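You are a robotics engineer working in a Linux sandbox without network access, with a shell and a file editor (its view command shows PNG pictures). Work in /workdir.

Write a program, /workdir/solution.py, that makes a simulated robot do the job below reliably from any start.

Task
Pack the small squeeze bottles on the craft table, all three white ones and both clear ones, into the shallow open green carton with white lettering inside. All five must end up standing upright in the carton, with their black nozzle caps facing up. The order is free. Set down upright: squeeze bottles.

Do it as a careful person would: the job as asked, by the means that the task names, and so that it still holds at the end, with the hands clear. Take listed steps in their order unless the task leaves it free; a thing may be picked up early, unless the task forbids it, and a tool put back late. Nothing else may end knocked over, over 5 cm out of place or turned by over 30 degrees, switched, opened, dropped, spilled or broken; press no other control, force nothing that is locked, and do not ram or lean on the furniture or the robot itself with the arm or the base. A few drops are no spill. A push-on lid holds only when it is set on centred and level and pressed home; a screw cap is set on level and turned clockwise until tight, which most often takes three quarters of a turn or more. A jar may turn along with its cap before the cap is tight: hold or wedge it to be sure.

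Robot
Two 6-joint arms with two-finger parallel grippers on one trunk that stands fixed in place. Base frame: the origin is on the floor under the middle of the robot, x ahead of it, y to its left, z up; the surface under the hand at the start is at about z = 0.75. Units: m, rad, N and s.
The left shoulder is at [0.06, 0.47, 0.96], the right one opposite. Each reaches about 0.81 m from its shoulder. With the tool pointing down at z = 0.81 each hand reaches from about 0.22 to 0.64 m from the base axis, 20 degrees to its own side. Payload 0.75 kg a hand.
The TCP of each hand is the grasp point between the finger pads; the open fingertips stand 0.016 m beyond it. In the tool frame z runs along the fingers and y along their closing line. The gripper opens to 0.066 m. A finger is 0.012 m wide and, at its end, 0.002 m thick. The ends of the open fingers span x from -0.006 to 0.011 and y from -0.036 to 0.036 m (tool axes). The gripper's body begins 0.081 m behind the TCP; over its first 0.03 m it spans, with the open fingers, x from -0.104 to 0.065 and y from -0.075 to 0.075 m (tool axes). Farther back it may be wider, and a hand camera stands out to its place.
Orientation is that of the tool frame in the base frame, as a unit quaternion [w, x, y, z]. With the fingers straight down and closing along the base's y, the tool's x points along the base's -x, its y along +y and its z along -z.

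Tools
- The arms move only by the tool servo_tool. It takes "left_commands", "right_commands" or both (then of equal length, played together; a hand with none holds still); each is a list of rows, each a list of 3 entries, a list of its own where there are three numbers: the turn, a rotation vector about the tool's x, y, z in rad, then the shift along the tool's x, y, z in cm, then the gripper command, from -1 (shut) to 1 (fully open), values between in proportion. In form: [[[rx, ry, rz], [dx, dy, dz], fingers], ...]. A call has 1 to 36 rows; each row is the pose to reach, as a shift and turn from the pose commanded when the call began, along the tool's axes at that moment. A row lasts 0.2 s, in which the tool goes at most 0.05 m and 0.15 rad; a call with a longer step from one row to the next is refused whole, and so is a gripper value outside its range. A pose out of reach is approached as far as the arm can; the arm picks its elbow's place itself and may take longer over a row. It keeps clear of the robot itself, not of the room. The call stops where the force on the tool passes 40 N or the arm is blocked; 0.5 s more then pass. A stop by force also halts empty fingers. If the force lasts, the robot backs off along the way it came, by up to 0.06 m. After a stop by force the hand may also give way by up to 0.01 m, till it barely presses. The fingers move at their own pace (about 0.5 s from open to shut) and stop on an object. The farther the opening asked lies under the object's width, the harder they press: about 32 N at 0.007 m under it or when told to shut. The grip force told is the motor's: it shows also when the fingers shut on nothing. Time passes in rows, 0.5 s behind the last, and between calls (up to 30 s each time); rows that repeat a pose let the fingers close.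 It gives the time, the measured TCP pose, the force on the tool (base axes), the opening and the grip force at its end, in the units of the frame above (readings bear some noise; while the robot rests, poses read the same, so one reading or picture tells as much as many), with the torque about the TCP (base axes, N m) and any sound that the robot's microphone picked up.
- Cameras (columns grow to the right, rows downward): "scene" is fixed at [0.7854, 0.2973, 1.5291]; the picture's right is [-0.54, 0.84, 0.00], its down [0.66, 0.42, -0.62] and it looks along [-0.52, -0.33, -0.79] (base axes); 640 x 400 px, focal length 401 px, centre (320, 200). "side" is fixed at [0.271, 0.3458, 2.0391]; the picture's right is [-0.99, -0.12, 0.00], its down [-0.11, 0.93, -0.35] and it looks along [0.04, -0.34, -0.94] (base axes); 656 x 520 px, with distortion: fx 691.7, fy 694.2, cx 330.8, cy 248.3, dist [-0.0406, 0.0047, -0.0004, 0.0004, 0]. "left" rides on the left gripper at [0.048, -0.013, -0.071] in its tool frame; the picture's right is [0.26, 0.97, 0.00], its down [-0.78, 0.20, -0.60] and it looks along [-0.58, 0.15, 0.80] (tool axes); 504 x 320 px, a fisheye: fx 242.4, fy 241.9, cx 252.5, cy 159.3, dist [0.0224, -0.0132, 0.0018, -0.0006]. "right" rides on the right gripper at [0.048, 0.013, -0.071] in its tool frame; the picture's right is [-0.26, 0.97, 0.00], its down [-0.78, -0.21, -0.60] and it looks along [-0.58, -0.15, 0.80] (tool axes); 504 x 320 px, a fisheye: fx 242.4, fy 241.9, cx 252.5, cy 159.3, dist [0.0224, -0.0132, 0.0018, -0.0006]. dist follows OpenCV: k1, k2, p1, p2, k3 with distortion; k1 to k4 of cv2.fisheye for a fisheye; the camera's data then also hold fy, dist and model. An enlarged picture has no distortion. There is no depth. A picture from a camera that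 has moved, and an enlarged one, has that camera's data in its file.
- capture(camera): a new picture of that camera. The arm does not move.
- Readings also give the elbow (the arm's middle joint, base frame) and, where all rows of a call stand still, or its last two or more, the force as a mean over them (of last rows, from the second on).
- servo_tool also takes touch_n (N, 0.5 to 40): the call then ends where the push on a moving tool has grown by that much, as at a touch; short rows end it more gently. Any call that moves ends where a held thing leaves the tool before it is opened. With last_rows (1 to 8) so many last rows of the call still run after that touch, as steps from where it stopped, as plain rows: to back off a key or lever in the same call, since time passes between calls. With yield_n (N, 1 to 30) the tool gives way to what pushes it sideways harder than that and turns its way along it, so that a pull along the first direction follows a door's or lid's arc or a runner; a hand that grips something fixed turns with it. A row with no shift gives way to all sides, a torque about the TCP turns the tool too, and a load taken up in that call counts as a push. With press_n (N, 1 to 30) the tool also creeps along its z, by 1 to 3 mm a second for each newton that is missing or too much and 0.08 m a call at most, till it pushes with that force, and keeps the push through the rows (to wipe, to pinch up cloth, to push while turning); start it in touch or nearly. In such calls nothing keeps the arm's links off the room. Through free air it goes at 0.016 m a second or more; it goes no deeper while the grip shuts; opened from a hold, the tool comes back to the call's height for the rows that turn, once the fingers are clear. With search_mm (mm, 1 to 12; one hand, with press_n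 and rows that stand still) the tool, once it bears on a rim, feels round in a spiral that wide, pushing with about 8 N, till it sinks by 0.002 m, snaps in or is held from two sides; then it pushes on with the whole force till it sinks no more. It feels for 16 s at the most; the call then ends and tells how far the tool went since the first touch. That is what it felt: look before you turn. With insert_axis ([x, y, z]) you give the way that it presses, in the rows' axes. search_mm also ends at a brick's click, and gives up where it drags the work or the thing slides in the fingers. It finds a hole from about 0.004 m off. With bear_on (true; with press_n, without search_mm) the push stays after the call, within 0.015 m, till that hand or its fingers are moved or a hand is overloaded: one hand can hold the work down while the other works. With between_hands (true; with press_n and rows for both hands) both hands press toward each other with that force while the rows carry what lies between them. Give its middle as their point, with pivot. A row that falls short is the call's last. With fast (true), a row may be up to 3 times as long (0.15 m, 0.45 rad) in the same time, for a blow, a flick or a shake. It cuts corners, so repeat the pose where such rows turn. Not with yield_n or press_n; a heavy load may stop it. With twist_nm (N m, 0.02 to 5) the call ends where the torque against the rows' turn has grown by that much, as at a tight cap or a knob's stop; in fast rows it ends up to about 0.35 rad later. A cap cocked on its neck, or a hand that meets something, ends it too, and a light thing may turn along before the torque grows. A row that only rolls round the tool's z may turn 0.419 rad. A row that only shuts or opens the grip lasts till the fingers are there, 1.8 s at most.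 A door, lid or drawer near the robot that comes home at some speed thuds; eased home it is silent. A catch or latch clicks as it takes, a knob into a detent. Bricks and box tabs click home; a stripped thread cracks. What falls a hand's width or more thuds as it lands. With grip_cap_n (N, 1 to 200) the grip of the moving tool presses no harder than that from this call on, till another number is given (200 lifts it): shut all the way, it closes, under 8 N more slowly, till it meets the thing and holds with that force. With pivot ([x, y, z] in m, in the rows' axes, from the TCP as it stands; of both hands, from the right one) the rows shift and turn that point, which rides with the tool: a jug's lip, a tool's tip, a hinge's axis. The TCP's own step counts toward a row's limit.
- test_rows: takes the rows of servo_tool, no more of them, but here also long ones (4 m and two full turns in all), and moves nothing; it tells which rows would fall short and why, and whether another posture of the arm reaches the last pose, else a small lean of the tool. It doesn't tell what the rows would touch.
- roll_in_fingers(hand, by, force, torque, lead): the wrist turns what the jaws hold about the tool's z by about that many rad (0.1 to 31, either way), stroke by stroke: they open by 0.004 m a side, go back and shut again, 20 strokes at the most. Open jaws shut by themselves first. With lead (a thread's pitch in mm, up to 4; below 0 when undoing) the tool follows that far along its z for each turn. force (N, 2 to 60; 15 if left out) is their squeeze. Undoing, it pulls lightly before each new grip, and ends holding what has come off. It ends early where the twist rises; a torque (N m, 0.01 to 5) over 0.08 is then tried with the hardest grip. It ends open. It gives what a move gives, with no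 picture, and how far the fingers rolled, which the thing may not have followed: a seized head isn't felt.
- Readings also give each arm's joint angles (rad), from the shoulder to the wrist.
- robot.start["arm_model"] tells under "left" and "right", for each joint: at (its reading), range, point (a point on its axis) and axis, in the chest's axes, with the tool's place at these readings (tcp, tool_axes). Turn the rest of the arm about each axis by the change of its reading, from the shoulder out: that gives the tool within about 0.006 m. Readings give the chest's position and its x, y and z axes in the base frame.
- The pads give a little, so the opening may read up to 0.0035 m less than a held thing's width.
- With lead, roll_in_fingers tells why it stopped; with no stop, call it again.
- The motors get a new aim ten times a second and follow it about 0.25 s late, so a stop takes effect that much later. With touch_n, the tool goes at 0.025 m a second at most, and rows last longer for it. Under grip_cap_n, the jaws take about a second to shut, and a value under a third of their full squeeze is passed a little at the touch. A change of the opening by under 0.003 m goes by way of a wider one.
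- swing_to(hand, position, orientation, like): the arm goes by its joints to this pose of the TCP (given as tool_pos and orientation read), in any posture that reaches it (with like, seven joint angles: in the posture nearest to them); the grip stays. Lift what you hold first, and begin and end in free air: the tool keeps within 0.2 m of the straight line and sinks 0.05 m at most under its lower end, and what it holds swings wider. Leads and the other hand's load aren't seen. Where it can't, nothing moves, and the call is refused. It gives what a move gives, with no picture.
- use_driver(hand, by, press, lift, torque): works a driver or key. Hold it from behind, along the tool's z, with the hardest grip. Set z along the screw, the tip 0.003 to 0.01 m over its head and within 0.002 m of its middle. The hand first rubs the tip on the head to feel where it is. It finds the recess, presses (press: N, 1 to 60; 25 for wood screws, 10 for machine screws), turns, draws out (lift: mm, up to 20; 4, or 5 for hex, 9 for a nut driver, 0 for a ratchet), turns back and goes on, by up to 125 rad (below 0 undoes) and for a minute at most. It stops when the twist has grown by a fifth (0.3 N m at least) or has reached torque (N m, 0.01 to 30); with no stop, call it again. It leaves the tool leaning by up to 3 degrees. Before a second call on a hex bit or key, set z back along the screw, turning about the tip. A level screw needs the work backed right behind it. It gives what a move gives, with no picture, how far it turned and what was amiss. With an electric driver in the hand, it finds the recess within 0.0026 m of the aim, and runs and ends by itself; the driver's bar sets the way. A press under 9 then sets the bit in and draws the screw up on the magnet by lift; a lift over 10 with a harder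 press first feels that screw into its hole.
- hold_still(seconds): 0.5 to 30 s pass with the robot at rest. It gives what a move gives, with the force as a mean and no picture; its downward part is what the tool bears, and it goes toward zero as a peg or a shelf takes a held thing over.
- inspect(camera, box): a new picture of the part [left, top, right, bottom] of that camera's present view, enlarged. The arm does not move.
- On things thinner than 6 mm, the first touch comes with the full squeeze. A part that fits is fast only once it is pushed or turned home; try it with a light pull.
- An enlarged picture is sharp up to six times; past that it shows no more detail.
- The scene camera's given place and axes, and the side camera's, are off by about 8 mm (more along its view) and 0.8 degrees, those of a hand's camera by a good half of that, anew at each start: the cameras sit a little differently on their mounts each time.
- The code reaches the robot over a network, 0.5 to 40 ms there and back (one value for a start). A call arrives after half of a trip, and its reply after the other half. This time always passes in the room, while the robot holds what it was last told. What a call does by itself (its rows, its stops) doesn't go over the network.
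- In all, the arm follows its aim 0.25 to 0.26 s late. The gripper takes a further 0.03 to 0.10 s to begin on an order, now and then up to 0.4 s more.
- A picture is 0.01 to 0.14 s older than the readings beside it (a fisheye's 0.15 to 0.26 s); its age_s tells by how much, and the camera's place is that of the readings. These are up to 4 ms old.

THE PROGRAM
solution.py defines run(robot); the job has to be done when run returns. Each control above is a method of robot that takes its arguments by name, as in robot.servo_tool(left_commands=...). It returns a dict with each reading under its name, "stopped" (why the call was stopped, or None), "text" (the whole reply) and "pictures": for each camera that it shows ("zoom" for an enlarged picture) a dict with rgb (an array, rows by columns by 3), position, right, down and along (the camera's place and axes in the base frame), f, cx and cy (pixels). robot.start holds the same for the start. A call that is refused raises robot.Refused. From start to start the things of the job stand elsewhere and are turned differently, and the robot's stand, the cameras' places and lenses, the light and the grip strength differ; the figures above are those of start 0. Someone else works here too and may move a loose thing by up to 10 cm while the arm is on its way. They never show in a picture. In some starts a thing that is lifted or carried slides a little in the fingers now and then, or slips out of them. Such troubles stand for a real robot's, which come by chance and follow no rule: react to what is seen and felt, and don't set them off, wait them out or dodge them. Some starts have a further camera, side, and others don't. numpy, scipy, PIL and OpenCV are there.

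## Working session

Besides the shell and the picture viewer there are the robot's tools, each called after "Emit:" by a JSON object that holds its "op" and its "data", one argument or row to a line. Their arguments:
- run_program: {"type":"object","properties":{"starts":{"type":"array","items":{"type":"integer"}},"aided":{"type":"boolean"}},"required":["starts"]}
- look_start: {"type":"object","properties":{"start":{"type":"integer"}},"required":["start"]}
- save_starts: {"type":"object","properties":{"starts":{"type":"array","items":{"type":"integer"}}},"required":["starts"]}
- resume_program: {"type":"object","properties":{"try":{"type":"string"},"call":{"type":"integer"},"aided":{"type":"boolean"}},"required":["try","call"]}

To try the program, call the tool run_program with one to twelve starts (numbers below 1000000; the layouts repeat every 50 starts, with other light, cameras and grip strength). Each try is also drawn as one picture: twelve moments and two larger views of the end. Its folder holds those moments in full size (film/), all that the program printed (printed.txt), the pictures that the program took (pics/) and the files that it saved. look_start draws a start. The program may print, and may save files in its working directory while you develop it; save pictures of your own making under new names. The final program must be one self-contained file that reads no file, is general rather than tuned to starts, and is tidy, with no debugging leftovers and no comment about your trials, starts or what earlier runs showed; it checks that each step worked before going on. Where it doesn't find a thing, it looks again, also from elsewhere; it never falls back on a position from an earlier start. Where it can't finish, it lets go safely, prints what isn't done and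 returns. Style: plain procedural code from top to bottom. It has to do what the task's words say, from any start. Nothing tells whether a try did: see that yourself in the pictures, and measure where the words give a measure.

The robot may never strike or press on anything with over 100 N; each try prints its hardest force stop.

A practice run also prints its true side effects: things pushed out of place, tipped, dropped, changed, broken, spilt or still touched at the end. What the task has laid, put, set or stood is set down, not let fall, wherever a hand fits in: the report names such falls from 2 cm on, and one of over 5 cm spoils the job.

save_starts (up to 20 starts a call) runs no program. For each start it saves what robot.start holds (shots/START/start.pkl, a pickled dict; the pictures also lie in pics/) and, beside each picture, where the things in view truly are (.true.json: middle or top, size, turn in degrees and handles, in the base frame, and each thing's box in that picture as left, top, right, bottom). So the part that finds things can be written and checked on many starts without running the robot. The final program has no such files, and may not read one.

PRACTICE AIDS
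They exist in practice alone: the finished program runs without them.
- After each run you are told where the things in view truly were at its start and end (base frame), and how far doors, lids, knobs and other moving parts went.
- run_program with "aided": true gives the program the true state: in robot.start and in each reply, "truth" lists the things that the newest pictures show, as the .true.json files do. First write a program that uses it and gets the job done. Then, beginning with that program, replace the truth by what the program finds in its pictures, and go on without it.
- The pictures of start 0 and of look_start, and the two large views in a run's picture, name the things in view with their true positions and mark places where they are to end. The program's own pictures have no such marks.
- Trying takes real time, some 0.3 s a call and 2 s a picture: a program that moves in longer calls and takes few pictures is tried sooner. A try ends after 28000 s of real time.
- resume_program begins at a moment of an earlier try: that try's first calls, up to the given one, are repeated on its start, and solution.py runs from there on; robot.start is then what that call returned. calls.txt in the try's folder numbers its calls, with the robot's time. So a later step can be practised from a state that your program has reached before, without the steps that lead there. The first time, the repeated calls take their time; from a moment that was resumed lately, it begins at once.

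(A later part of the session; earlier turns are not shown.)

```bash
cd /workdir; sed -n 900,1143p dev/v4.py
```

```text
    expected = BOTTLES - sum(holding(hand) for hand in HANDS)
    for cam in views(robot):
        if carton is None or cam["name"] not in HANDS:
            seen, score = find_carton(cam)
            dbg("carton", cam["name"], seen, score)
            if carton is None and score > FAINT:
                carton = seen
            elif carton is None:
                continue
            elif score > FAINT:
                cam = carried(cam, np.r_[carton[:2] - seen[:2], 0])
        fits = find_bottles(cam, carton)
        if sum(score > SURE for _, score in fits) < expected or any(arm["failures"] for arm in arms.values()):
            fits = find_bottles(cam, carton, SLOPES)
        for bottle, score in fits:
            promising = score > (FAINT if upright(bottle) else LIKELY)
            if len(bottles) < expected and promising and all(apart(bottle, other) > 0.034 for other in bottles):
                s0 = score
                if score < SURE and cam["name"] not in HANDS:
                    score = zoomed_score(robot, cam, bottle)
                dbg("bottle", cam["name"], bottle[0], "" if upright(bottle) else bottle[1], s0, score)
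                if score > SURE:
                    bottles.append(bottle)
        align_arms(robot, carton)
        if len(bottles) == expected:
            break
    return carton, bottles


def bare_spots(cam, carton):
    """Spots in front of the robot, clear of the carton, where the picture shows plain table all around."""
    spots = mesh(np.arange(0.28, 0.49, 0.05), np.arange(-0.3, 0.31, 0.06), [TABLE])
    steps = np.arange(-0.04, 0.041, 0.004)
    light = sample(cam["light"], project(cam, spots[:, None] + mesh(steps, steps, [0])))
    return spots[(light.std(1) < 0.06) & (beyond_walls(carton, spots).max(1) > 0.06)]


def disturbed(robot, hand, carton, bottles):
    """Whether the scene camera shows the carton or a bottle somewhere else than on the map."""
    cam = fixed_view(robot, "scene")
    seen, score = find_carton(cam)
    change = length(seen[:2] - carton[:2]) + CARTON[0] * abs(np.sin(seen[2] - carton[2]))
    if change > 0.008 and score > max(FAINT, carton_score(cam, carton)[0] + 0.12):
        dbg("DISTURBED carton", seen, score, carton_score(cam, carton))
        return True
    gripper = unit(arms[hand]["pos"] - arms[hand]["offset"] - cam["position"])
    new = [(bottle, score) for bottle, score in find_bottles(cam, carton)
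           if score > SURE and not any(apart(bottle, other) < 0.025 or same_cap(cam, bottle, other) for other in bottles)
           and angle(unit(middle(bottle) - cam["position"]), gripper) > 0.08]
    if new: dbg("DISTURBED bottle", new)
    return bool(new)


# ---------------------------------------------------------------- taking a bottle and setting it down

def sight(robot, hand, bottle, radius):
    """The bottle nearest to where it is expected in the arm's readings, or None. A standing one shows the vertical."""
    arm, first = arms[hand], radius > 0.02
    prior = resting(bottle, arm["pos"], *((0.07, 0.008, 1) if first else (0.025, 0.002, 0.3 * radius)))
    fits = bottles_near(hand_view(robot, hand), bottle, radius, radius / 2, prior, 4 if first else 2)
    dbg("look", radius, "tcp", arm["pos"], *["%s%s %.2f" % (np.round(1000 * (f[0][0] - bottle[0])), np.round(np.degrees(f[0][1] - bottle[1]), 1), f[1]) for f in fits])
    fits = [(seen, score) for seen, score in fits if score > LIKELY and apart(seen, bottle) < radius + 0.012]
    if not fits:
        return None
    (foot, axis), _ = max(fits, key=lambda fit: fit[1] - 10 * apart(fit[0], bottle))
    if not upright(bottle):
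        return foot, axis
    if length(middle(bottle) - arm["pos"]) < 0.05:
        return middle((foot, axis)) - MIDDLE * UP, UP
    fix = turn_between(axis, UP)
    arm["skew"] = arm["rot"].T @ fix @ arm["rot"] @ arm["skew"]
    return arm["pos"] + fix @ (foot - arm["pos"]), UP


def pick(robot, step, carton, bottles):
    """Closes in on a bottle under the hand's camera, grips it and lifts it. True if it is in the hand."""
    hand, mapped = step["hand"], step["bottle"]
    arm, others = arms[hand], [bottle for bottle in bottles if bottle is not mapped]

    def grip(bottle):
        return grip_pose(hand, bottle, turn_between(mapped[1], bottle[1]) @ attitude(step["take"]))

    arm["opening"] = WIDE
    if not set_out(robot, hand, stand_off(shifted(step["take"], arm["offset"]))) or disturbed(robot, hand, carton, bottles):
        return False
    bottle = sight(robot, hand, (mapped[0] + arm["offset"], mapped[1]), 0.05)
    if bottle is None:
        return False
    found = bottle[0] - arm["offset"], bottle[1]
    if any(apart(found, other) < apart(found, mapped) for other in others) or (
            apart(found, mapped) > 0.02 and clearance(hand, grip(bottle), WIDE, others) < 0.003):
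        return False
    if apart(found, mapped) > 0.01 and not move(robot, hand, stand_off(grip(bottle))):
        return False
    for back, tolerance, radius in ((0.075, 0.012, 0.016), (0.035, 0.006, 0.01), (0, 0.003, 0.01)):
        if not settle(robot, hand, backed(grip(bottle), back), tolerance):
            return False
        seen = sight(robot, hand, bottle, radius)
        if seen is None and back and upright(bottle):
            return False
        bottle = seen or bottle
    if length(grip(bottle)[:3] - arm["pos"]) > 0.004 and not settle(robot, hand, grip(bottle), 0.003):
        return False
    if not fingers(robot, hand, SHUT) or abs(arm["width"] - 2 * RADIUS + 0.003) > 0.005:
        fingers(robot, hand, WIDE)
        return False
    axes = arm["rot"] @ arm["skew"]
    arm.update(load=((bottle[0] - arm["pos"]) @ axes, bottle[1] @ axes), origin=dict(hand=hand, goal=found, put=step["take"]))
    return move(robot, hand, at_height(aim(hand), TRAVEL + 0.01), 0.025) and holding(hand)


def check_load(robot, hand):
    """Measures anew how the bottle sits in the fingers. Returns the picture with the bottle blanked, or None."""
    arm, cam = arms[hand], hand_view(robot, hand)
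    if not holding(hand):
        return None
    near, across = dict(cam, **arm["mount"]), np.array([0, 1, 0])
    centre, axis = middle(arm["load"]) * (1 - across), arm["load"][1]
    frame = np.column_stack([np.cross(across, axis), across, axis])

    def prior(feet, axes):
        return np.c_[(feet + MIDDLE * axes - centre) @ frame / [0.002, 0.001, 0.015], axes @ frame[:, :2] / [0.15, 0.015]]

    fits = bottles_near(near, arm["load"], 0.004, 0.002, prior, 1)
    if max(score for _, score in fits) < 0.8:
        for slide, lean in itertools.product((0, 0.012, 0.024, 0.036), turn(np.outer((-0.3, -0.15, 0, 0.15, 0.3), across)) @ axis):
            fits += bottles_near(near, (centre - slide * axis - MIDDLE * lean, lean), 0.006, 0.004, prior, 1)
    bottle, score = max(fits, key=lambda fit: fit[1] - 0.008 * (prior(*np.array(fit[0])[:, None]) ** 2).sum())
    dbg("held", np.round(1000 * (bottle[0] - arm["load"][0]), 1), "local", np.round(1000 * middle(bottle), 1), "axis", np.round(np.degrees((arm["rot"] @ arm["skew"] @ bottle[1])[:2]), 1), score, "w", arm["width"])
    if score > LIKELY:
        arm["load"] = bottle
    hull = cv2.convexHull(bottle_outline(near, arm["load"][0][None], arm["load"][1])[0][0].astype(np.int32))
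    mask = cv2.dilate(cv2.fillConvexPoly(np.zeros(cam["green"].shape, np.uint8), hull, 1), np.ones((5, 5)))
    return dict(cam, green=np.where(mask, np.nan, cam["green"]))


def carry_pose(step, height):
    """The pose, in the arm's readings, that holds the bottle true to its goal and this high above it."""
    arm, (foot, axis), rot = arms[step["hand"]], step["goal"], attitude(step["put"])
    rot = turn_between(rot @ arm["load"][1], axis) @ rot
    return pose_of(step["hand"], foot + arm["offset"] + height * UP - rot @ arm["load"][0], rot)


def touch_down(robot, step):
    """Lowers the bottle in short steps until it stalls. False if that happens too high, on something else."""
    hand = step["hand"]
    arm = arms[hand]
    for _ in range(16):
        before = arm["pos"][2]
        if not move(robot, hand, shifted(aim(hand), -0.006 * UP), 0.006) or not holding(hand):
            return False
        height = arm["pos"][2] - carry_pose(step, 0)[2]
        stalled, pressing = before - arm["pos"][2] < 0.002, arm["pos"][2] - arm["aim"][0][2] > 0.022
        dbg("down", 1000 * (before - arm["pos"][2]), "h", 1000 * height)
        if height < 0.011 and (stalled or pressing):
            return True
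        if pressing:
            break
    arm["offset"] = arm["offset"] + 0.003 * UP
    return False


def carry_over(robot, step):
    """Takes the held bottle to above its goal, high enough to pass over the others."""
    hand = step["hand"]
    if arms[hand]["parked"] and not move(robot, hand, beside(hand, 0)):
        return False
    if not check_load(robot, hand):
        return False
    over = carry_pose(step, 0)
    height = max(TRAVEL, over[2] + FLOOR + 0.145 - step["goal"][0][2])
    if arms[hand]["pos"][2] < height - 0.01 and not settle(robot, hand, at_height(aim(hand), height), 0.01):
        return False
    return move(robot, hand, at_height(over, height), 0.035)


def let_go(robot, hand, bottles):
    arms[hand]["load"] = None
    fingers(robot, hand, WIDE if clearance(hand, present_pose(hand), WIDE, bottles) > 0.01 else LOOSE)


def put(robot, step, carton, bottles):
    """Carries the held bottle to its goal, sets it down and lets go. True if it did."""
    hand = step["hand"]
    if not (carry_over(robot, step) and check_load(robot, hand)):
        return False
    if not settle(robot, hand, at_height(carry_pose(step, 0), TRAVEL - 0.02), 0.012) or disturbed(robot, hand, carton, bottles):
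        return False
    if not settle(robot, hand, carry_pose(step, 0.035), 0.008) or disturbed(robot, hand, carton, bottles):
        return False
    cam = check_load(robot, hand)
    if cam is None:
        return False
    if packed(step["goal"]):
        steps = np.arange(-0.012, 0.013, 0.003)
        align(hand, cam, carton, [0.005, 0.005, 0.003, 0.02, 0.02, 0.015], mesh(steps, steps, *[[0]] * 4), 0.1)
    dbg("goal", step["goal"][0], "local", (step["goal"][0][:2] - carton[:2]) @ turn(carton[2] * UP)[:2, :2])
    if not (settle(robot, hand, carry_pose(step, 0.02), 0.005) and touch_down(robot, step)):
        return False
    let_go(robot, hand, bottles)
    return True


def put_back(robot, hand, bottles):
    """Sets a bottle that is still in the hand down where it was taken from."""
    step = arms[hand]["origin"]
    if carry_over(robot, step) and settle(robot, hand, carry_pose(step, 0.02), 0.005):
        touch_down(robot, step)
        let_go(robot, hand, bottles)
    park(robot, hand)


# ---------------------------------------------------------------- the job

def run(robot):
    set_up(robot)
    carton, bottles = None, []
    for rounds_left in range(ROUNDS, -1, -1):
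        try:
            for hand in HANDS:
                park(robot, hand)
            carton, bottles = survey(robot)
            step = plan(robot, carton, bottles) if rounds_left and carton is not None else None
            if step is None:
                break
            hand = step["hand"]
            if not (holding(hand) or pick(robot, step, carton, bottles)):
                dbg("PICK FAILED")
                arms[hand]["failures"].append(step["take"])
            elif not put(robot, step, carton, [bottle for bottle in bottles if bottle is not step["bottle"]]):
                dbg("PUT FAILED")
                arms[hand]["failures"].append(step["put"])
        except robot.Refused as refusal:
            print(f"A call was refused: {refusal}")
    for hand in filter(holding, HANDS):
        put_back(robot, hand, bottles)
    done, fallen = sum(map(packed, bottles)), sum(not upright(bottle) for bottle in bottles)
    if carton is None:
        print("Not done: the carton was not found.")
    elif done < BOTTLES:
        print(f"Not done: {done} of {BOTTLES} bottles stand in the carton; {len(bottles) - done - fallen} stand "
              f"outside it, {fallen} lie on their side and {BOTTLES - len(bottles)} were not seen.")
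    else:
        print(f"All {BOTTLES} bottles stand upright in the carton.")
```

```bash
cd /workdir; ls runs/012_start209; grep -v " move " runs/012_start209/dbg.txt | cut -c1-220 | head -150
```

```text
calls.txt
dbg.txt
film
film.png
log.pkl
pics
printed.txt
solution.py
  10.7 #6 carton scene [ 0.8267 -0.3199  2.7754] 0.40722027
  10.7 #7 carton side [0.3251 0.0677 1.5874] 0.80823904
  10.7 #7 bottle side [ 0.2473 -0.1326  0.75  ]  0.8858 0.8858
  10.7 #7 bottle side [0.4947 0.1932 0.7499]  0.826 0.826
  10.7 #7 bottle side [0.3657 0.2551 0.7499]  0.774 0.774
  10.7 #7 bottle side [ 0.5167 -0.0036  0.7499]  0.7408 0.7408
  10.7 #8 bottle side [ 0.5008 -0.128   0.75  ]  0.6664 0.8504
  31.2 #13 align left [  8.1 -14.8  -0.5] [-2.6  3.   7.1] 0.5833736 offset [  8.1 -14.8  -0.5]
  47.0 #21 align right [ 4.2 -8.2 -0.8] [ 0.5  1.9 -1.8] 0.58733773 offset [ 4.2 -8.2 -0.8]
  54.6 #24 plan 3.837 right [ 0.503  -0.1263  0.8085  0.6596  0.      0.3491] [0.3607 0.0016 0.8325 1.0028 0.     0.3491]
  65.6 #29 DISTURBED carton [0.3104 0.0546 1.5502] 0.5540297 [0.0275]
  65.6 #29 PICK FAILED
  72.9 #33 carton scene [0.3106 0.0545 1.5539] 0.5378586
  72.9 #33 bottle scene [ 0.2263 -0.1411  0.7495]  0.9042 0.9042
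  72.9 #33 bottle scene [ 0.4783 -0.144   0.7496]  0.7789 0.7789
  72.9 #34 bottle scene [ 0.5267 -0.5609  0.75  ]  0.4859 0.4299
  72.9 #35 bottle scene [ 0.5716 -0.4703  0.7499]  0.4763 0.4017
  72.9 #36 carton side [0.3251 0.0675 1.5872] 0.812274
  72.9 #36 bottle side [0.4804 0.1804 0.7499]  0.8236 0.8236
  72.9 #36 bottle side [0.3511 0.2419 0.7499]  0.7773 0.7773
  72.9 #36 bottle side [ 0.5022 -0.0166  0.75  ]  0.7379 0.7379
  72.9 #36 plan 4.49 left [ 0.3535  0.24    0.8079 -0.6643  0.     -0.    ] [ 0.3462  0.0975  0.832  -0.9153  0.     -0.    ]
 107.0 #43 look 0.05 tcp [0.3631 0.2252 0.934 ] [20. 16. -1.][-0.8 -0.3 -0. ] 0.80 [ 2.  4. -2.][-2.2 -5.  -0.3] 0.15
 110.1 #47 look 0.016 tcp [0.3815 0.2397 0.8848] [-0. -0.  1.][ 0.1  0.  -0. ] 0.82 [-0. -0.  1.][ 0.1  0.  -0. ] 0.82
 112.3 #50 look 0.01 tcp [0.3811 0.2401 0.8404] [-0. -0.  1.][ 0.2 -0.  -0. ] 0.84 [-0. -0.  1.][ 0.2 -0.  -0. ] 0.84
 114.4 #53 look 0.01 tcp [0.3805 0.2392 0.8068] [-0. -0.  0.][-0.3  0.3 -0. ] 0.89 [-0. -0.  0.][-0.3  0.3 -0. ] 0.89
 121.0 #57 held [-0.7  0.7 -0.8] local [3.8 0.2 5.3] axis [ 0.8 -0.9] 0.8109 w 0.0349
 124.3 #60 held [-0.  -0.2  0.2] local [3.7 0.2 5.5] axis [-0.2  0. ] 0.8221 w 0.0349
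 130.7 #66 held [ 0.2  0.1 -0.1] local [3.8 0.2 5.5] axis [-0.4  0.3] 0.8709 w 0.0349
 130.7 #66 align left [13.  14.  -2.5] [-0.4  0.1 -2.4] 0.41754556 offset [21.1 -0.8 -3. ]
 130.7 #66 goal [0.3444 0.0999 0.774 ] local [ 0.046 -0.033]
 132.9 #68 down 5.7 h 15.49
 133.8 #69 down 6.9 h 8.594
 134.7 #70 down 6.1 h 2.494
 135.6 #71 down 1.3 h 1.194
 146.6 #77 carton scene [ 0.8114 -0.3137  2.7393] 0.44511458
 146.6 #77 bottle scene [ 0.226  -0.1405  0.7496]  0.9087 0.9087
 146.6 #77 bottle scene [ 0.4785 -0.1444  0.7496]  0.7744 0.7744
 146.6 #78 bottle scene [ 0.5272 -0.5615  0.75  ]  0.4811 0.4544
 146.6 #79 bottle scene [ 0.5719 -0.4706  0.7499]  0.4788 0.406
 165.5 #84 align right [41.9 40.4  1.3] [-6.6  0.3 -0.5] 0.29349604 offset [46.  32.2  0.5]
 172.3 #88 carton side [0.3252 0.0672 1.5875] 0.80910367
 172.3 #88 bottle side [ 0.7335 -0.5136  0.75  ]  0.8883 0.8883
 192.4 #95 bottle left [0.4884 0.1691 0.7504]  0.8777 0.8777
 192.4 #95 bottle left [0.3518 0.0857 0.7597]  0.8158 0.8158
 192.4 #95 plan 1009 right [ 0.2253 -0.1394  0.8057  2.1508  0.      1.1345] [ 0.7361 -0.3165  0.8301  0.4846  0.      1.1345]
 192.4 #96 UNREACHABLE right hand would fall short: row 6, 7, 8, 9, 10, 11, 12, 13, 14, 15, 16 (row 6: joint 5, 6 at its end (1 is at the shoulder); short by 0.019 m and 1.309 rad; another posture of the arm reaches the 
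 192.4 #97 UNREACHABLE right hand would fall short: row 6, 7, 8, 9, 10, 11, 12, 13, 14, 15 (row 6: joint 5, 6 at its end (1 is at the shoulder); short by 0.019 m and 1.309 rad; another posture of the arm reaches the last
 192.4 #97 plan 1009 right [ 0.2251 -0.1396  0.8057  2.4126  0.      1.1345] [ 0.7361 -0.3165  0.8301  0.4846  0.      1.1345]
 192.4 #98 UNREACHABLE right hand would fall short: row 6, 7, 8, 9, 10, 11, 12, 13, 14, 15, 16 (row 6: joint 5 at its end (1 is at the shoulder); short by 0.032 m and 1.815 rad; another posture of the arm reaches the las
 192.4 #99 UNREACHABLE right hand would fall short: row 6, 7, 8, 9, 10, 11, 12, 13, 14, 15 (row 6: joint 5 at its end (1 is at the shoulder); short by 0.032 m and 1.815 rad; another posture of the arm reaches the last po
 192.4 #99 plan 1009 right [0.3517 0.087  0.8158 1.6106 0.     1.1345] [ 0.7361 -0.3165  0.8301  0.4846  0.      1.1345]
 209.5 #106 look 0.05 tcp [ 0.4035 -0.0616  0.9078] [ -5. -15.   3.][-6.   0.9 -0.3] 0.82 [ -5. -14.   3.][-6.   1.3 -0.3] 0.82 [ -5. -14.   3.][-6.   1.1 -0.3] 0.82
 214.1 #110 look 0.016 tcp [0.3803 0.0399 0.8558] [-6. -9.  2.][ 0.1  0.1 -0. ] 0.92 [-6. -8.  2.][ 0.2  0.2 -0. ] 0.93 [-6. -9.  2.][ 0.1  0.1 -0. ] 0.92
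 216.3 #113 look 0.01 tcp [0.3739 0.0693 0.8413] [-1. -0. -0.][-0.3 -0.4 -0. ] 0.87 [-1. -1. -0.][-0.2 -0.2 -0. ] 0.86
 218.6 #116 look 0.01 tcp [0.3707 0.0997 0.829 ] [-2. -0. -0.][-0.2 -0.4 -0. ] 0.66 [-2. -0. -0.][-0.2 -0.9 -0. ] 0.70 [-2. -0. -0.][-0.2 -0.6 -0. ] 0.68
 225.3 #119 RECOVER induced drop 0.04965 [ 0.3908  0.0817  0.9945  1.5547 -0.0002  1.1345]
 229.9 #121 PUT FAILED
 238.7 #124 carton scene [0.314  0.0531 1.5376] 0.5374885
 238.7 #124 bottle scene [ 0.226  -0.1404  0.7496]  0.9079 0.9079
 238.7 #124 bottle scene [0.3395 0.0608 0.7884] [-0.912   0.4097  0.02  ] 0.8316 0.8316
 238.7 #124 bottle scene [ 0.4784 -0.1444  0.7496]  0.7748 0.7748
 238.7 #125 bottle scene [ 0.528  -0.5631  0.7499]  0.4618 0.438
 238.7 #126 bottle scene [ 0.5749 -0.4714  0.75  ]  0.4527 0.4096
 258.7 #131 align right [-24.9 -28.6  -1.6] [0.7 2.4 1.5] 0.5951616 offset [21.1  3.7 -1.1]
 266.8 #135 carton side [0.3288 0.0662 1.5665] 0.7853325
 266.8 #135 bottle side [0.48   0.1802 0.7499]  0.8266 0.8266
 266.8 #135 bottle side [ 0.5022 -0.0165  0.7499]  0.7372 0.7372
 266.8 #136 aside 8.007 {'hand': 'left', 'bottle': (array([0.3395, 0.0608, 0.7884]), array([-0.912 ,  0.4097,  0.02  ])), 'take': array([ 0.2885,  0.0837,  0.7969, -0.4222, -0.0026,  0.5909]), 'goal': (array([0.43, 0.3 ,
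 287.6 #143 look 0.05 tcp [0.2305 0.1195 0.9317] [ -5. -11.   5.][ 0.8  1.8 -1.9] 0.86 [ -5. -11.   5.][ 0.9  1.8 -2. ] 0.86 [ -6. -11.   6.][ 0.9  1.9 -1.7] 0.86 [ 2.  1. 13.][ 0.4 -0.2 -8.4] 0.17
 291.5 #147 look 0.016 tcp [0.2667 0.0948 0.8572] [-4.  4. -1.][0.2 0.4 1.2] 0.90 [-6.  5.  2.][ 0.8  0.8 -5.8] 0.44 [-4.  4. -1.][0.2 0.4 1.1] 0.90
 293.9 #150 look 0.01 tcp [0.2822 0.0845 0.8261] [ 0.  2. -0.][-0.1 -0.1  0.1] 0.87 [-2.  3.  2.][ 1.   1.2 -6.5] 0.41 [ 0.  2. -0.][-0.  -0.1  0.1] 0.87
 296.3 #153 look 0.01 tcp [0.3032 0.0819 0.7983] [-0.  2.  0.][ 0.   0.  -0.1] 0.81 [-0.  2.  0.][ 0.   0.  -0.1] 0.81 [-0.  2.  0.][0.  0.  0.1] 0.81
 303.4 #157 held [-0.3 -0.1 -0.7] local [1.7 0.2 8.6] axis [-51.5  25.1] 0.8903 w 0.0348
 311.6 #160 held [0.  0.  0.3] local [1.7 0.3 8.9] axis [-0.5  0.3] 0.8278 w 0.0348
 318.6 #166 held [ 0.  -0.   0.1] local [1.7 0.3 8.9] axis [-0.2  0.5] 0.8494 w 0.0348
 318.6 #166 goal [0.43 0.3  0.75] local [ 0.2506 -0.1077]
 320.4 #168 down 5.5 h 14.51
 321.3 #169 down 6.7 h 7.807
 322.2 #170 down 6.4 h 1.407
 323.1 #171 down 3.2 h -1.793
 324.1 #172 down 0.7 h -2.493
 338.2 #178 carton scene [ 0.8237 -0.3205  2.7378] 0.43335497
 338.2 #178 bottle scene [ 0.2259 -0.1405  0.7496]  0.9104 0.9104
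 338.2 #178 bottle scene [ 0.4785 -0.1444  0.7496]  0.7756 0.7756
 338.2 #179 bottle scene [ 0.5268 -0.5611  0.75  ]  0.4843 0.4258
 338.2 #180 bottle scene [ 0.5718 -0.4702  0.7499]  0.4714 0.3965
 357.3 #185 align right [20.8 39.5  1.7] [-5.4  0.2 -1.2] 0.27162585 offset [41.9 43.2  0.5]
 364.4 #189 carton side [0.3269 0.0679 1.5673] 0.82714015
 364.4 #189 bottle side [ 0.7442 -0.521   0.75  ]  0.8865 0.8865
 383.8 #196 bottle left [0.4901 0.1688 0.7494]  0.8746 0.8746
 383.8 #196 bottle left [ 0.506  -0.0347  0.7471]  0.8691 0.8691
 383.8 #196 plan 1011 right [ 0.225  -0.1397  0.8057  2.4129  0.      1.1345] [ 0.7485 -0.3238  0.8301 -0.0522 -0.      1.1345]
 383.8 #197 UNREACHABLE right hand would fall short: row 6, 7, 8, 9, 10, 11, 12, 13, 14, 15, 16 (row 6: joint 5 at its end (1 is at the shoulder); short by 0.033 m and 1.815 rad; another posture of the arm reaches the la
 383.8 #198 UNREACHABLE right hand would fall short: row 6, 7, 8, 9, 10, 11, 12, 13, 14, 15 (row 6: joint 5 at its end (1 is at the shoulder); short by 0.033 m and 1.815 rad; another posture of the arm reaches the last p
 383.8 #198 plan 1011 right [ 0.2252 -0.1394  0.8057  2.1511  0.      1.1345] [ 0.7485 -0.3238  0.8301 -0.0522 -0.      1.1345]
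 383.8 #199 UNREACHABLE right hand would fall short: row 6, 7, 8, 9, 10, 11, 12, 13, 14, 15, 16 (row 6: joint 5, 6 at its end (1 is at the shoulder); short by 0.02 m and 1.274 rad; another posture of the arm reaches the 
 383.8 #200 UNREACHABLE right hand would fall short: row 6, 7, 8, 9, 10, 11, 12, 13, 14, 15 (row 6: joint 5, 6 at its end (1 is at the shoulder); short by 0.02 m and 1.274 rad; another posture of the arm reaches the last
 383.8 #200 plan 1011 right [ 0.5073 -0.0347  0.8032 -0.0124  0.      1.1345] [ 0.7485 -0.3238  0.8301 -0.0522 -0.      1.1345]
 399.5 #207 look 0.05 tcp [0.3704 0.01   0.8965] [-27. -44.  -6.][ 3.6  2.8 -0.2] 0.84 [-26. -45.  -6.][ 3.8  2.8 -0.2] 0.84 [-18.  -2.  14.][-2.7  2.2 -0.1] 0.01
 399.5 #207 PICK FAILED
 409.7 #212 carton scene [ 0.8117 -0.3141  2.7474] 0.44082388
 409.7 #212 bottle scene [ 0.226  -0.1407  0.7496]  0.9091 0.9091
 409.7 #212 bottle scene [ 0.4777 -0.1436  0.7496]  0.7858 0.7858
 409.7 #213 bottle scene [ 0.5268 -0.561   0.75  ]  0.4829 0.4234
 409.7 #214 bottle scene [ 0.5749 -0.4718  0.75  ]  0.445 0.4062
 409.7 #215 carton side [0.327  0.0678 1.5666] 0.82784504
 409.7 #215 bottle side [ 0.7319 -0.5149  0.75  ]  0.8879 0.8879
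 441.0 #222 bottle left [0.4893 0.1691 0.7507]  0.8869 0.8869
 441.0 #222 bottle left [0.4417 0.2883 0.7496]  0.8721 0.8721
 441.0 #222 plan 1010 right [ 0.2251 -0.1398  0.8057  2.4123  0.      1.1345] [ 0.7366 -0.3181  0.8301 -0.0406 -0.      1.1345]
 441.0 #223 UNREACHABLE right hand would fall short: row 6, 7, 8, 9, 10, 11, 12, 13, 14, 15, 16 (row 6: joint 5 at its end (1 is at the shoulder); short by 0.03 m and 1.693 rad; another posture of the arm reaches the las
 441.0 #224 UNREACHABLE right hand would fall short: row 6, 7, 8, 9, 10, 11, 12, 13, 14, 15 (row 6: joint 5 at its end (1 is at the shoulder); short by 0.03 m and 1.693 rad; another posture of the arm reaches the last po
 441.0 #224 plan 1010 right [ 0.2253 -0.1396  0.8057  2.1505  0.      1.1345] [ 0.7366 -0.3181  0.8301 -0.0406 -0.      1.1345]
 441.0 #225 UNREACHABLE right hand would fall short: row 6, 7, 8, 9, 10, 11, 12, 13, 14, 15, 16 (row 6: joint 6 at its end (1 is at the shoulder); short by 0.02 m and 1.222 rad; another posture of the arm reaches the las
 441.0 #226 UNREACHABLE right hand would fall short: row 6, 7, 8, 9, 10, 11, 12, 13, 14, 15 (row 6: joint 6 at its end (1 is at the shoulder); short by 0.02 m and 1.222 rad; another posture of the arm reaches the last po
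 441.0 #226 plan 1010 right [ 0.2256 -0.1395  0.8057  1.8887  0.      1.1345] [ 0.7366 -0.3181  0.8301 -0.0406 -0.      1.1345]
 458.8 #233 look 0.05 tcp [ 0.327  -0.2662  0.8963] [-10. -33.   3.][ 0.6 -1.  -0. ] 0.68 [ -9. -33.   3.][ 0.5 -0.7 -0. ] 0.69 [-10. -32.   3.][ 0.5 -1.2 -0. ] 0.69
 463.2 #237 look 0.016 tcp [ 0.2818 -0.1956  0.838 ] [-6. -6. -1.][ 0.1 -0.6 -0. ] 0.80 [-6. -6. -1.][ 0.  -0.5 -0. ] 0.80 [-6. -7. -1.][-0.1 -0.3 -0. ] 0.80
 465.5 #240 look 0.01 tcp [ 0.2652 -0.1688  0.8206] [-2. -1. -0.][ 0.1 -1.1 -0. ] 0.78 [-2. -2. -0.][ 0.1 -0.8 -0. ] 0.77
 468.5 #244 look 0.01 tcp [ 0.2506 -0.1397  0.8044] [-3. -1. -0.][ 0.3 -1.1 -0. ] 0.53 [-2.  8. -4.][ 1.6  1.6 -0. ] 0.36 [-3. -1. -1.][ 0.4 -1.3 -0. ] 0.56
 475.3 #248 held [-1.5 -0.7  3. ] local [ 6.4 -0.4 -0.3] axis [ 2.5 -1.9] 0.6881 w 0.0312
 483.9 #251 held [ 0.5 -0.1 -0.1] local [ 6.9 -0.3 -0.3] axis [ 0.7 -0.5] 0.7467 w 0.0312
 491.1 #256 PUT FAILED
 499.7 #260 carton scene [0.3125 0.0554 1.5326] 0.5186989
 499.7 #260 bottle scene [ 0.4783 -0.1445  0.7496]  0.7747 0.7747
 499.7 #261 bottle scene [ 0.5243 -0.5576  0.75  ]  0.4773 0.3982
 499.7 #262 bottle scene [ 0.5751 -0.4717  0.75  ]  0.4401 0.4057
 499.7 #263 carton side [0.3269 0.0679 1.5653] 0.82633305
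 499.7 #263 bottle side [0.4803 0.1809 0.7499]  0.8282 0.8282
 499.7 #263 bottle side [0.4305 0.2955 0.7499]  0.7741 0.7741
 499.7 #263 bottle side [ 0.5024 -0.016   0.7499]  0.7336 0.7336
 499.7 #263 plan 9.788 right [0. 0. 0. 0. 0. 0.] [ 0.345   0.0082  0.8301 -0.0122  0.      1.1345]
 529.5 #265 RECOVER induced drop 0.9423 [ 0.3767  0.01    0.9893 -0.0719 -0.0097  1.0215]
 534.1 #267 PUT FAILED
 540.8 #270 carton scene [ 0.8106 -0.3154  2.7405] 0.44246498
 540.8 #270 bottle scene [ 0.4784 -0.1438  0.7496]  0.784 0.784
 540.8 #271 bottle scene [ 0.3709 -0.0169  0.7501]  0.684 0.7486
 540.8 #272 bottle scene [ 0.527  -0.5616  0.75  ]  0.4797 0.4417
 540.8 #273 bottle scene [ 0.5721 -0.4707  0.75  ]  0.4766 0.3983
 540.8 #274 carton side [0.327  0.068  1.5669] 0.8220636
 570.0 #281 bottle left [0.4888 0.1691 0.7501]  0.8816 0.8816
 570.0 #281 bottle left [0.4435 0.2885 0.7488]  0.8631 0.8631
 589.5 #288 bottle right [ 0.4807 -0.1952  0.7489]  0.8405 0.8405
 589.5 #288 plan 1014 right [ 0.4807 -0.1939  0.805   1.6255  0.      1.1345] [ 0.7353 -0.3183  0.8301  0.4823  0.      1.1345]
 606.8 #295 look 0.05 tcp [ 0.5316 -0.3335  0.8961] [ 0. 17.  2.][-0.4  1.3 -0. ] 0.84 [17. 43. 20.][-0.2 -4.  -0.1] 0.51 [ 0. 17.  2.][-0.6  1.1 -0. ] 0.84 [ 0. 16.  2.][-0.5  1.1 -0. ] 0.84 [ 0. 17.  1.][-0.5  2.1 -0. 
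 611.3 #299 look 0.016 tcp [ 0.5214 -0.2005  0.8421] [-10.  -4.  -4.][-0.  -0.7 -0. ] 0.83 [-10.  -5.  -4.][-0.1 -0.7 -0. ] 0.83 [-5. -8. -4.][ 1.   0.3 -0. ] 0.56
 613.6 #302 look 0.01 tcp [ 0.5141 -0.1665  0.8215] [-3. -2. -1.][ 0.1 -1.2 -0. ] 0.87 [-3. -2. -1.][ 0.1 -1.3 -0. ] 0.87 [-3. -1. -1.][ 0.1 -1.3 -0. ] 0.87
 615.8 #305 look 0.01 tcp [ 0.5094 -0.139   0.8062] [-2.  0. -1.][ 0.1 -1.5 -0. ] 0.71 [-2.  1. -1.][ 0.  -2.2 -0. ] 0.75 [-2.  1. -1.][-0.  -1.9 -0. ] 0.73
 622.6 #309 held [-1.2 -4.4  0.9] local [ 7.5 -0.5 -0.9] axis [ 2.6 -1.3] 0.7617 w 0.0316
```

```bash
cd /workdir; cat dev/lg.py; ls runs/012_start209/pics | head -8; cat runs/012_start209/printed.txt; grep -v " move " runs/012_start209/dbg.txt | cut -c1-200 | sed -n 150,330p | grep -v UNREACH | grep -v "bottle scene" | grep -v " look "
```

```text
import pickle,cv2,glob,numpy as np
np.set_printoptions(precision=4, suppress=True, linewidth=200)
def load(run):
    d=run if '/' in run else sorted(glob.glob(f'/workdir/runs/*{run}'))[-1]
    L=pickle.load(open(d+'/log.pkl','rb'))
    for e in L:
        for p in e['pictures'].values(): p['rgb']=cv2.imdecode(p['rgb'],1)
    return L
STD=('time','left_','right_','chest','left joints','right joints')
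def notes(L):
    for i,e in enumerate(L):
        x=[l for l in e['text'].split('\n') if not l.startswith(STD) and l!='taken' and 'times; it has' not in l]
        if x or e['stopped']: print(i+1,e.get('time'),e['call'],e['stopped'],' | '.join(x)[:260])
if __name__=='__main__':
    import sys; notes(load(sys.argv[1]))
000_left.json
000_left.png
000_right.json
000_right.png
000_scene.json
000_scene.png
000_side.json
000_side.png
Not done: 1 of 5 bottles stand in the carton; 3 stand outside it, 0 lie on their side and 1 were not seen.
 622.6 #309 held [-1.2 -4.4  0.9] local [ 7.5 -0.5 -0.9] axis [ 2.6 -1.3] 0.7617 w 0.0316
 629.5 #312 held [ 0.  -0.9  1.6] local [ 8.3 -0.6 -0.5] axis [-1.4 -0.7] 0.7562 w 0.0316
 638.7 #317 PUT FAILED
 647.1 #321 carton scene [0.3125 0.0555 1.5362] 0.47521305
 647.1 #326 carton side [0.327  0.068  1.5676] 0.8275673
 647.1 #326 bottle side [0.4803 0.1806 0.7499]  0.8288 0.8288
 647.1 #326 bottle side [0.4302 0.2952 0.7499]  0.7756 0.7756
 647.1 #326 bottle side [ 0.5023 -0.016   0.7499]  0.7384 0.7384
 647.1 #326 plan 6.823 right [0. 0. 0. 0. 0. 0.] [ 0.2788 -0.0122  0.831   0.0803  0.      0.9599]
 673.2 #330 held [ 1.5 -1.1 -7.7] local [ 7.4 -0.5 -3.1] axis [53.1  1.6] 0.7477 w 0.031
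 681.7 #333 held [0.1 0.1 0.5] local [ 7.7 -0.5 -3.1] axis [-0.3  0.1] 0.681 w 0.031
 688.3 #337 DISTURBED carton [ 0.8196 -0.32    2.6822] 0.51401156 [0.3414]
 688.3 #337 PUT FAILED
 696.9 #341 carton scene [0.3127 0.0554 1.5343] 0.47655025
 696.9 #345 carton side [0.327  0.068  1.5669] 0.8288193
 696.9 #345 bottle side [0.4805 0.1807 0.7499]  0.8262 0.8262
 696.9 #345 bottle side [0.4304 0.2952 0.75  ]  0.7723 0.7723
 696.9 #345 bottle side [ 0.5025 -0.016   0.7499]  0.7365 0.7365
 696.9 #345 plan 10.8 right [0. 0. 0. 0. 0. 0.] [ 0.2771 -0.0111  0.8301  1.651   0.      1.1345]
 721.4 #349 held [ 0.   0.1 -0.7] local [ 7.5 -0.6 -3.2] axis [53.2  1.2] 0.7502 w 0.0309
 731.1 #352 held [-1.4  0.3  2.4] local [ 6.7 -0.5 -2.2] axis [ 0.  -1.4] 0.7117 w 0.0309
 740.0 #358 held [ 1.2 -0.1 -1.5] local [ 7.7 -0.5 -3.1] axis [-1.7 -0.2] 0.6967 w 0.0309
 740.0 #358 align right [-8.6  0.3 -2. ] [ 0.2 -1.5  0.2] 0.17147543 offset [33.3 43.4 -1.5]
 740.0 #358 goal [ 0.2772 -0.0123  0.774 ] local [-0.069  0.033]
 745.1 #361 PUT FAILED
 756.2 #365 carton scene [0.3124 0.0565 1.5342] 0.48221132
 756.2 #369 carton side [0.3273 0.0696 1.5685] 0.8289056
 756.2 #369 bottle side [0.4797 0.1805 0.7499]  0.8238 0.8238
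 756.2 #369 bottle side [0.4301 0.2949 0.7499]  0.7705 0.7705
 756.2 #369 bottle side [ 0.502  -0.0166  0.7499]  0.7403 0.7403
 756.2 #369 plan 12.05 right [0. 0. 0. 0. 0. 0.] [ 0.349   0.125   0.8301  0.5958 -0.      1.1345]
 782.1 #373 held [ 0.4  0.3 -1.4] local [ 7.6 -0.6 -3.3] axis [53.4  0.6] 0.6792 w 0.0306
 792.0 #376 held [-0.9  0.2  3.7] local [ 8.2 -0.5 -3.1] axis [-3.5 -2.4] 0.5689 w 0.0306
 798.4 #380 DISTURBED carton [ 0.8199 -0.3198  2.6776] 0.511265 [0.3741]
 798.4 #380 PUT FAILED
 808.0 #384 carton scene [0.3126 0.0564 1.5321] 0.48340097
 808.0 #389 carton side [0.3272 0.0695 1.5672] 0.82865316
 808.0 #389 bottle side [0.48   0.1802 0.7499]  0.8256 0.8256
 808.0 #389 bottle side [0.4301 0.2948 0.7499]  0.7701 0.7701
 808.0 #389 bottle side [ 0.5022 -0.0165  0.7499]  0.7385 0.7385
 808.0 #389 plan 12.17 right [0. 0. 0. 0. 0. 0.] [ 0.2832  0.1274  0.8301  0.6903 -0.      1.1345]
 832.9 #393 held [-0.1  0.2 -0. ] local [ 7.6 -0.6 -3.5] axis [53.3  0.5] 0.6987 w 0.0306
 842.7 #396 held [-0.4 -0.1  3. ] local [ 8.5 -0.5 -3.5] axis [-3.4 -1.7] 0.5953 w 0.0305
 849.2 #400 DISTURBED carton [ 0.8198 -0.3197  2.6804] 0.51510495 [0.2334]
 849.2 #400 PUT FAILED
 858.7 #404 carton scene [0.3124 0.0565 1.5335] 0.4818473
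 858.7 #408 carton side [0.3274 0.0695 1.5675] 0.8297265
 858.7 #408 bottle side [0.4798 0.1803 0.7499]  0.8255 0.8255
 858.7 #408 bottle side [0.4299 0.295  0.7499]  0.7713 0.7713
 858.7 #408 bottle side [ 0.5018 -0.0165  0.7499]  0.74 0.74
 858.7 #408 plan 12.11 right [0. 0. 0. 0. 0. 0.] [0.3137 0.0566 0.8301 0.0763 0.     1.1345]
 885.9 #412 held [ 0.2  0.2 -0.2] local [ 7.7 -0.5 -3.7] axis [53.4  0.3] 0.6739 w 0.0305
 894.9 #415 held [-0.2 -0.3  1.1] local [ 8.  -0.6 -3.6] axis [-1.1  0.4] 0.6738 w 0.0305
 901.5 #419 DISTURBED carton [ 0.819  -0.3191  2.6732] 0.5198181 [0.1978]
 901.5 #419 PUT FAILED
 910.8 #423 carton scene [0.3125 0.0566 1.5346] 0.4829081
 910.8 #427 carton side [0.3273 0.0698 1.5676] 0.8236887
 910.8 #427 bottle side [0.4797 0.1803 0.7499]  0.8273 0.8273
 910.8 #427 bottle side [0.4301 0.2949 0.7499]  0.7709 0.7709
 910.8 #427 bottle side [ 0.5023 -0.0167  0.7499]  0.7374 0.7374
 910.8 #427 plan 14.54 right [0. 0. 0. 0. 0. 0.] [ 0.2769 -0.0099  0.8301  1.6522  0.      1.1345]
 936.0 #431 held [ 0.5  0.4 -1.3] local [ 8.  -0.5 -3.9] axis [53.3  0.2] 0.6438 w 0.0305
 945.9 #434 held [-1.9 -0.   5.3] local [ 8.3 -0.4 -3.4] axis [ 0.3 -5.9] 0.6217 w 0.0305
 952.2 #438 DISTURBED carton [ 0.8211 -0.3206  2.6779] 0.5066192 [0.3792]
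 952.2 #438 PUT FAILED
 963.3 #442 carton scene [0.3124 0.0565 1.5336] 0.48471352
 963.3 #447 carton side [0.3273 0.0695 1.5687] 0.82949215
 963.3 #447 bottle side [0.4799 0.1805 0.7499]  0.8244 0.8244
 963.3 #447 bottle side [0.43   0.2949 0.7499]  0.7706 0.7706
 963.3 #447 bottle side [ 0.5022 -0.0164  0.7499]  0.7375 0.7375
 963.3 #447 plan 15.08 right [0. 0. 0. 0. 0. 0.] [ 0.3143  0.0802  0.8301  0.615  -0.      1.1345]
 987.8 #451 held [-2.4  0.2  2.2] local [ 6.3 -0.5 -1.9] axis [50.2 -0.1] 0.6717 w 0.0305
 997.2 #454 held [ 3.4 -0.1 -7.9] local [ 7.  -0.5 -4.1] axis [5.8 4.4] 0.5905 w 0.0305
1003.2 #458 DISTURBED carton [ 0.8206 -0.3209  2.6686] 0.5032514 [0.3054]
1003.2 #458 PUT FAILED
1012.4 #462 carton scene [0.3126 0.0564 1.5329] 0.4831921
1012.4 #467 carton side [0.3273 0.0697 1.5684] 0.8253925
1012.4 #467 bottle side [0.4802 0.1803 0.7499]  0.8237 0.8237
1012.4 #467 bottle side [0.4302 0.2947 0.7499]  0.7719 0.7719
1012.4 #467 bottle side [ 0.5021 -0.0166  0.7499]  0.737 0.737
1012.4 #467 plan 10.84 right [0. 0. 0. 0. 0. 0.] [ 0.2784 -0.0103  0.831   0.6049 -0.      0.9599]
1037.9 #471 held [ 2.5  0.  -5.1] local [ 6.8 -0.5 -2.9] axis [52.7  0. ] 0.7013 w 0.0305
1046.4 #474 held [ 1.3 -0.4 -0.4] local [ 8.4 -0.6 -3.9] axis [-0.9 -0.1] 0.601 w 0.0305
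1053.0 #478 DISTURBED carton [ 0.8198 -0.3204  2.6759] 0.5110502 [0.3236]
1053.0 #478 PUT FAILED
1062.0 #482 carton scene [0.3124 0.0565 1.5333] 0.48222256
1062.0 #486 carton side [0.3273 0.0696 1.5679] 0.8293605
1062.0 #486 bottle side [0.4798 0.1804 0.7499]  0.8256 0.8256
1062.0 #486 bottle side [0.43   0.2947 0.7499]  0.7748 0.7748
1062.0 #486 bottle side [ 0.5019 -0.0165  0.7499]  0.7386 0.7386
1085.0 #489 held [ 0.4  0.4 -2.3] local [ 7.9 -0.6 -4.2] axis [53.3 -0.1] 0.7024 w 0.0305
1097.5 #492 down 5.1 h 13.17
1098.4 #493 down 6.5 h 6.667
1099.3 #494 down 6.4 h 0.2667
1100.2 #495 down 3.7 h -3.433
1101.1 #496 down 0.1 h -3.533
1117.2 #501 PRINT Not done: 1 of 5 bottles stand in the carton; 3 stand outside it, 0 lie on their side and 1 were not seen.
```

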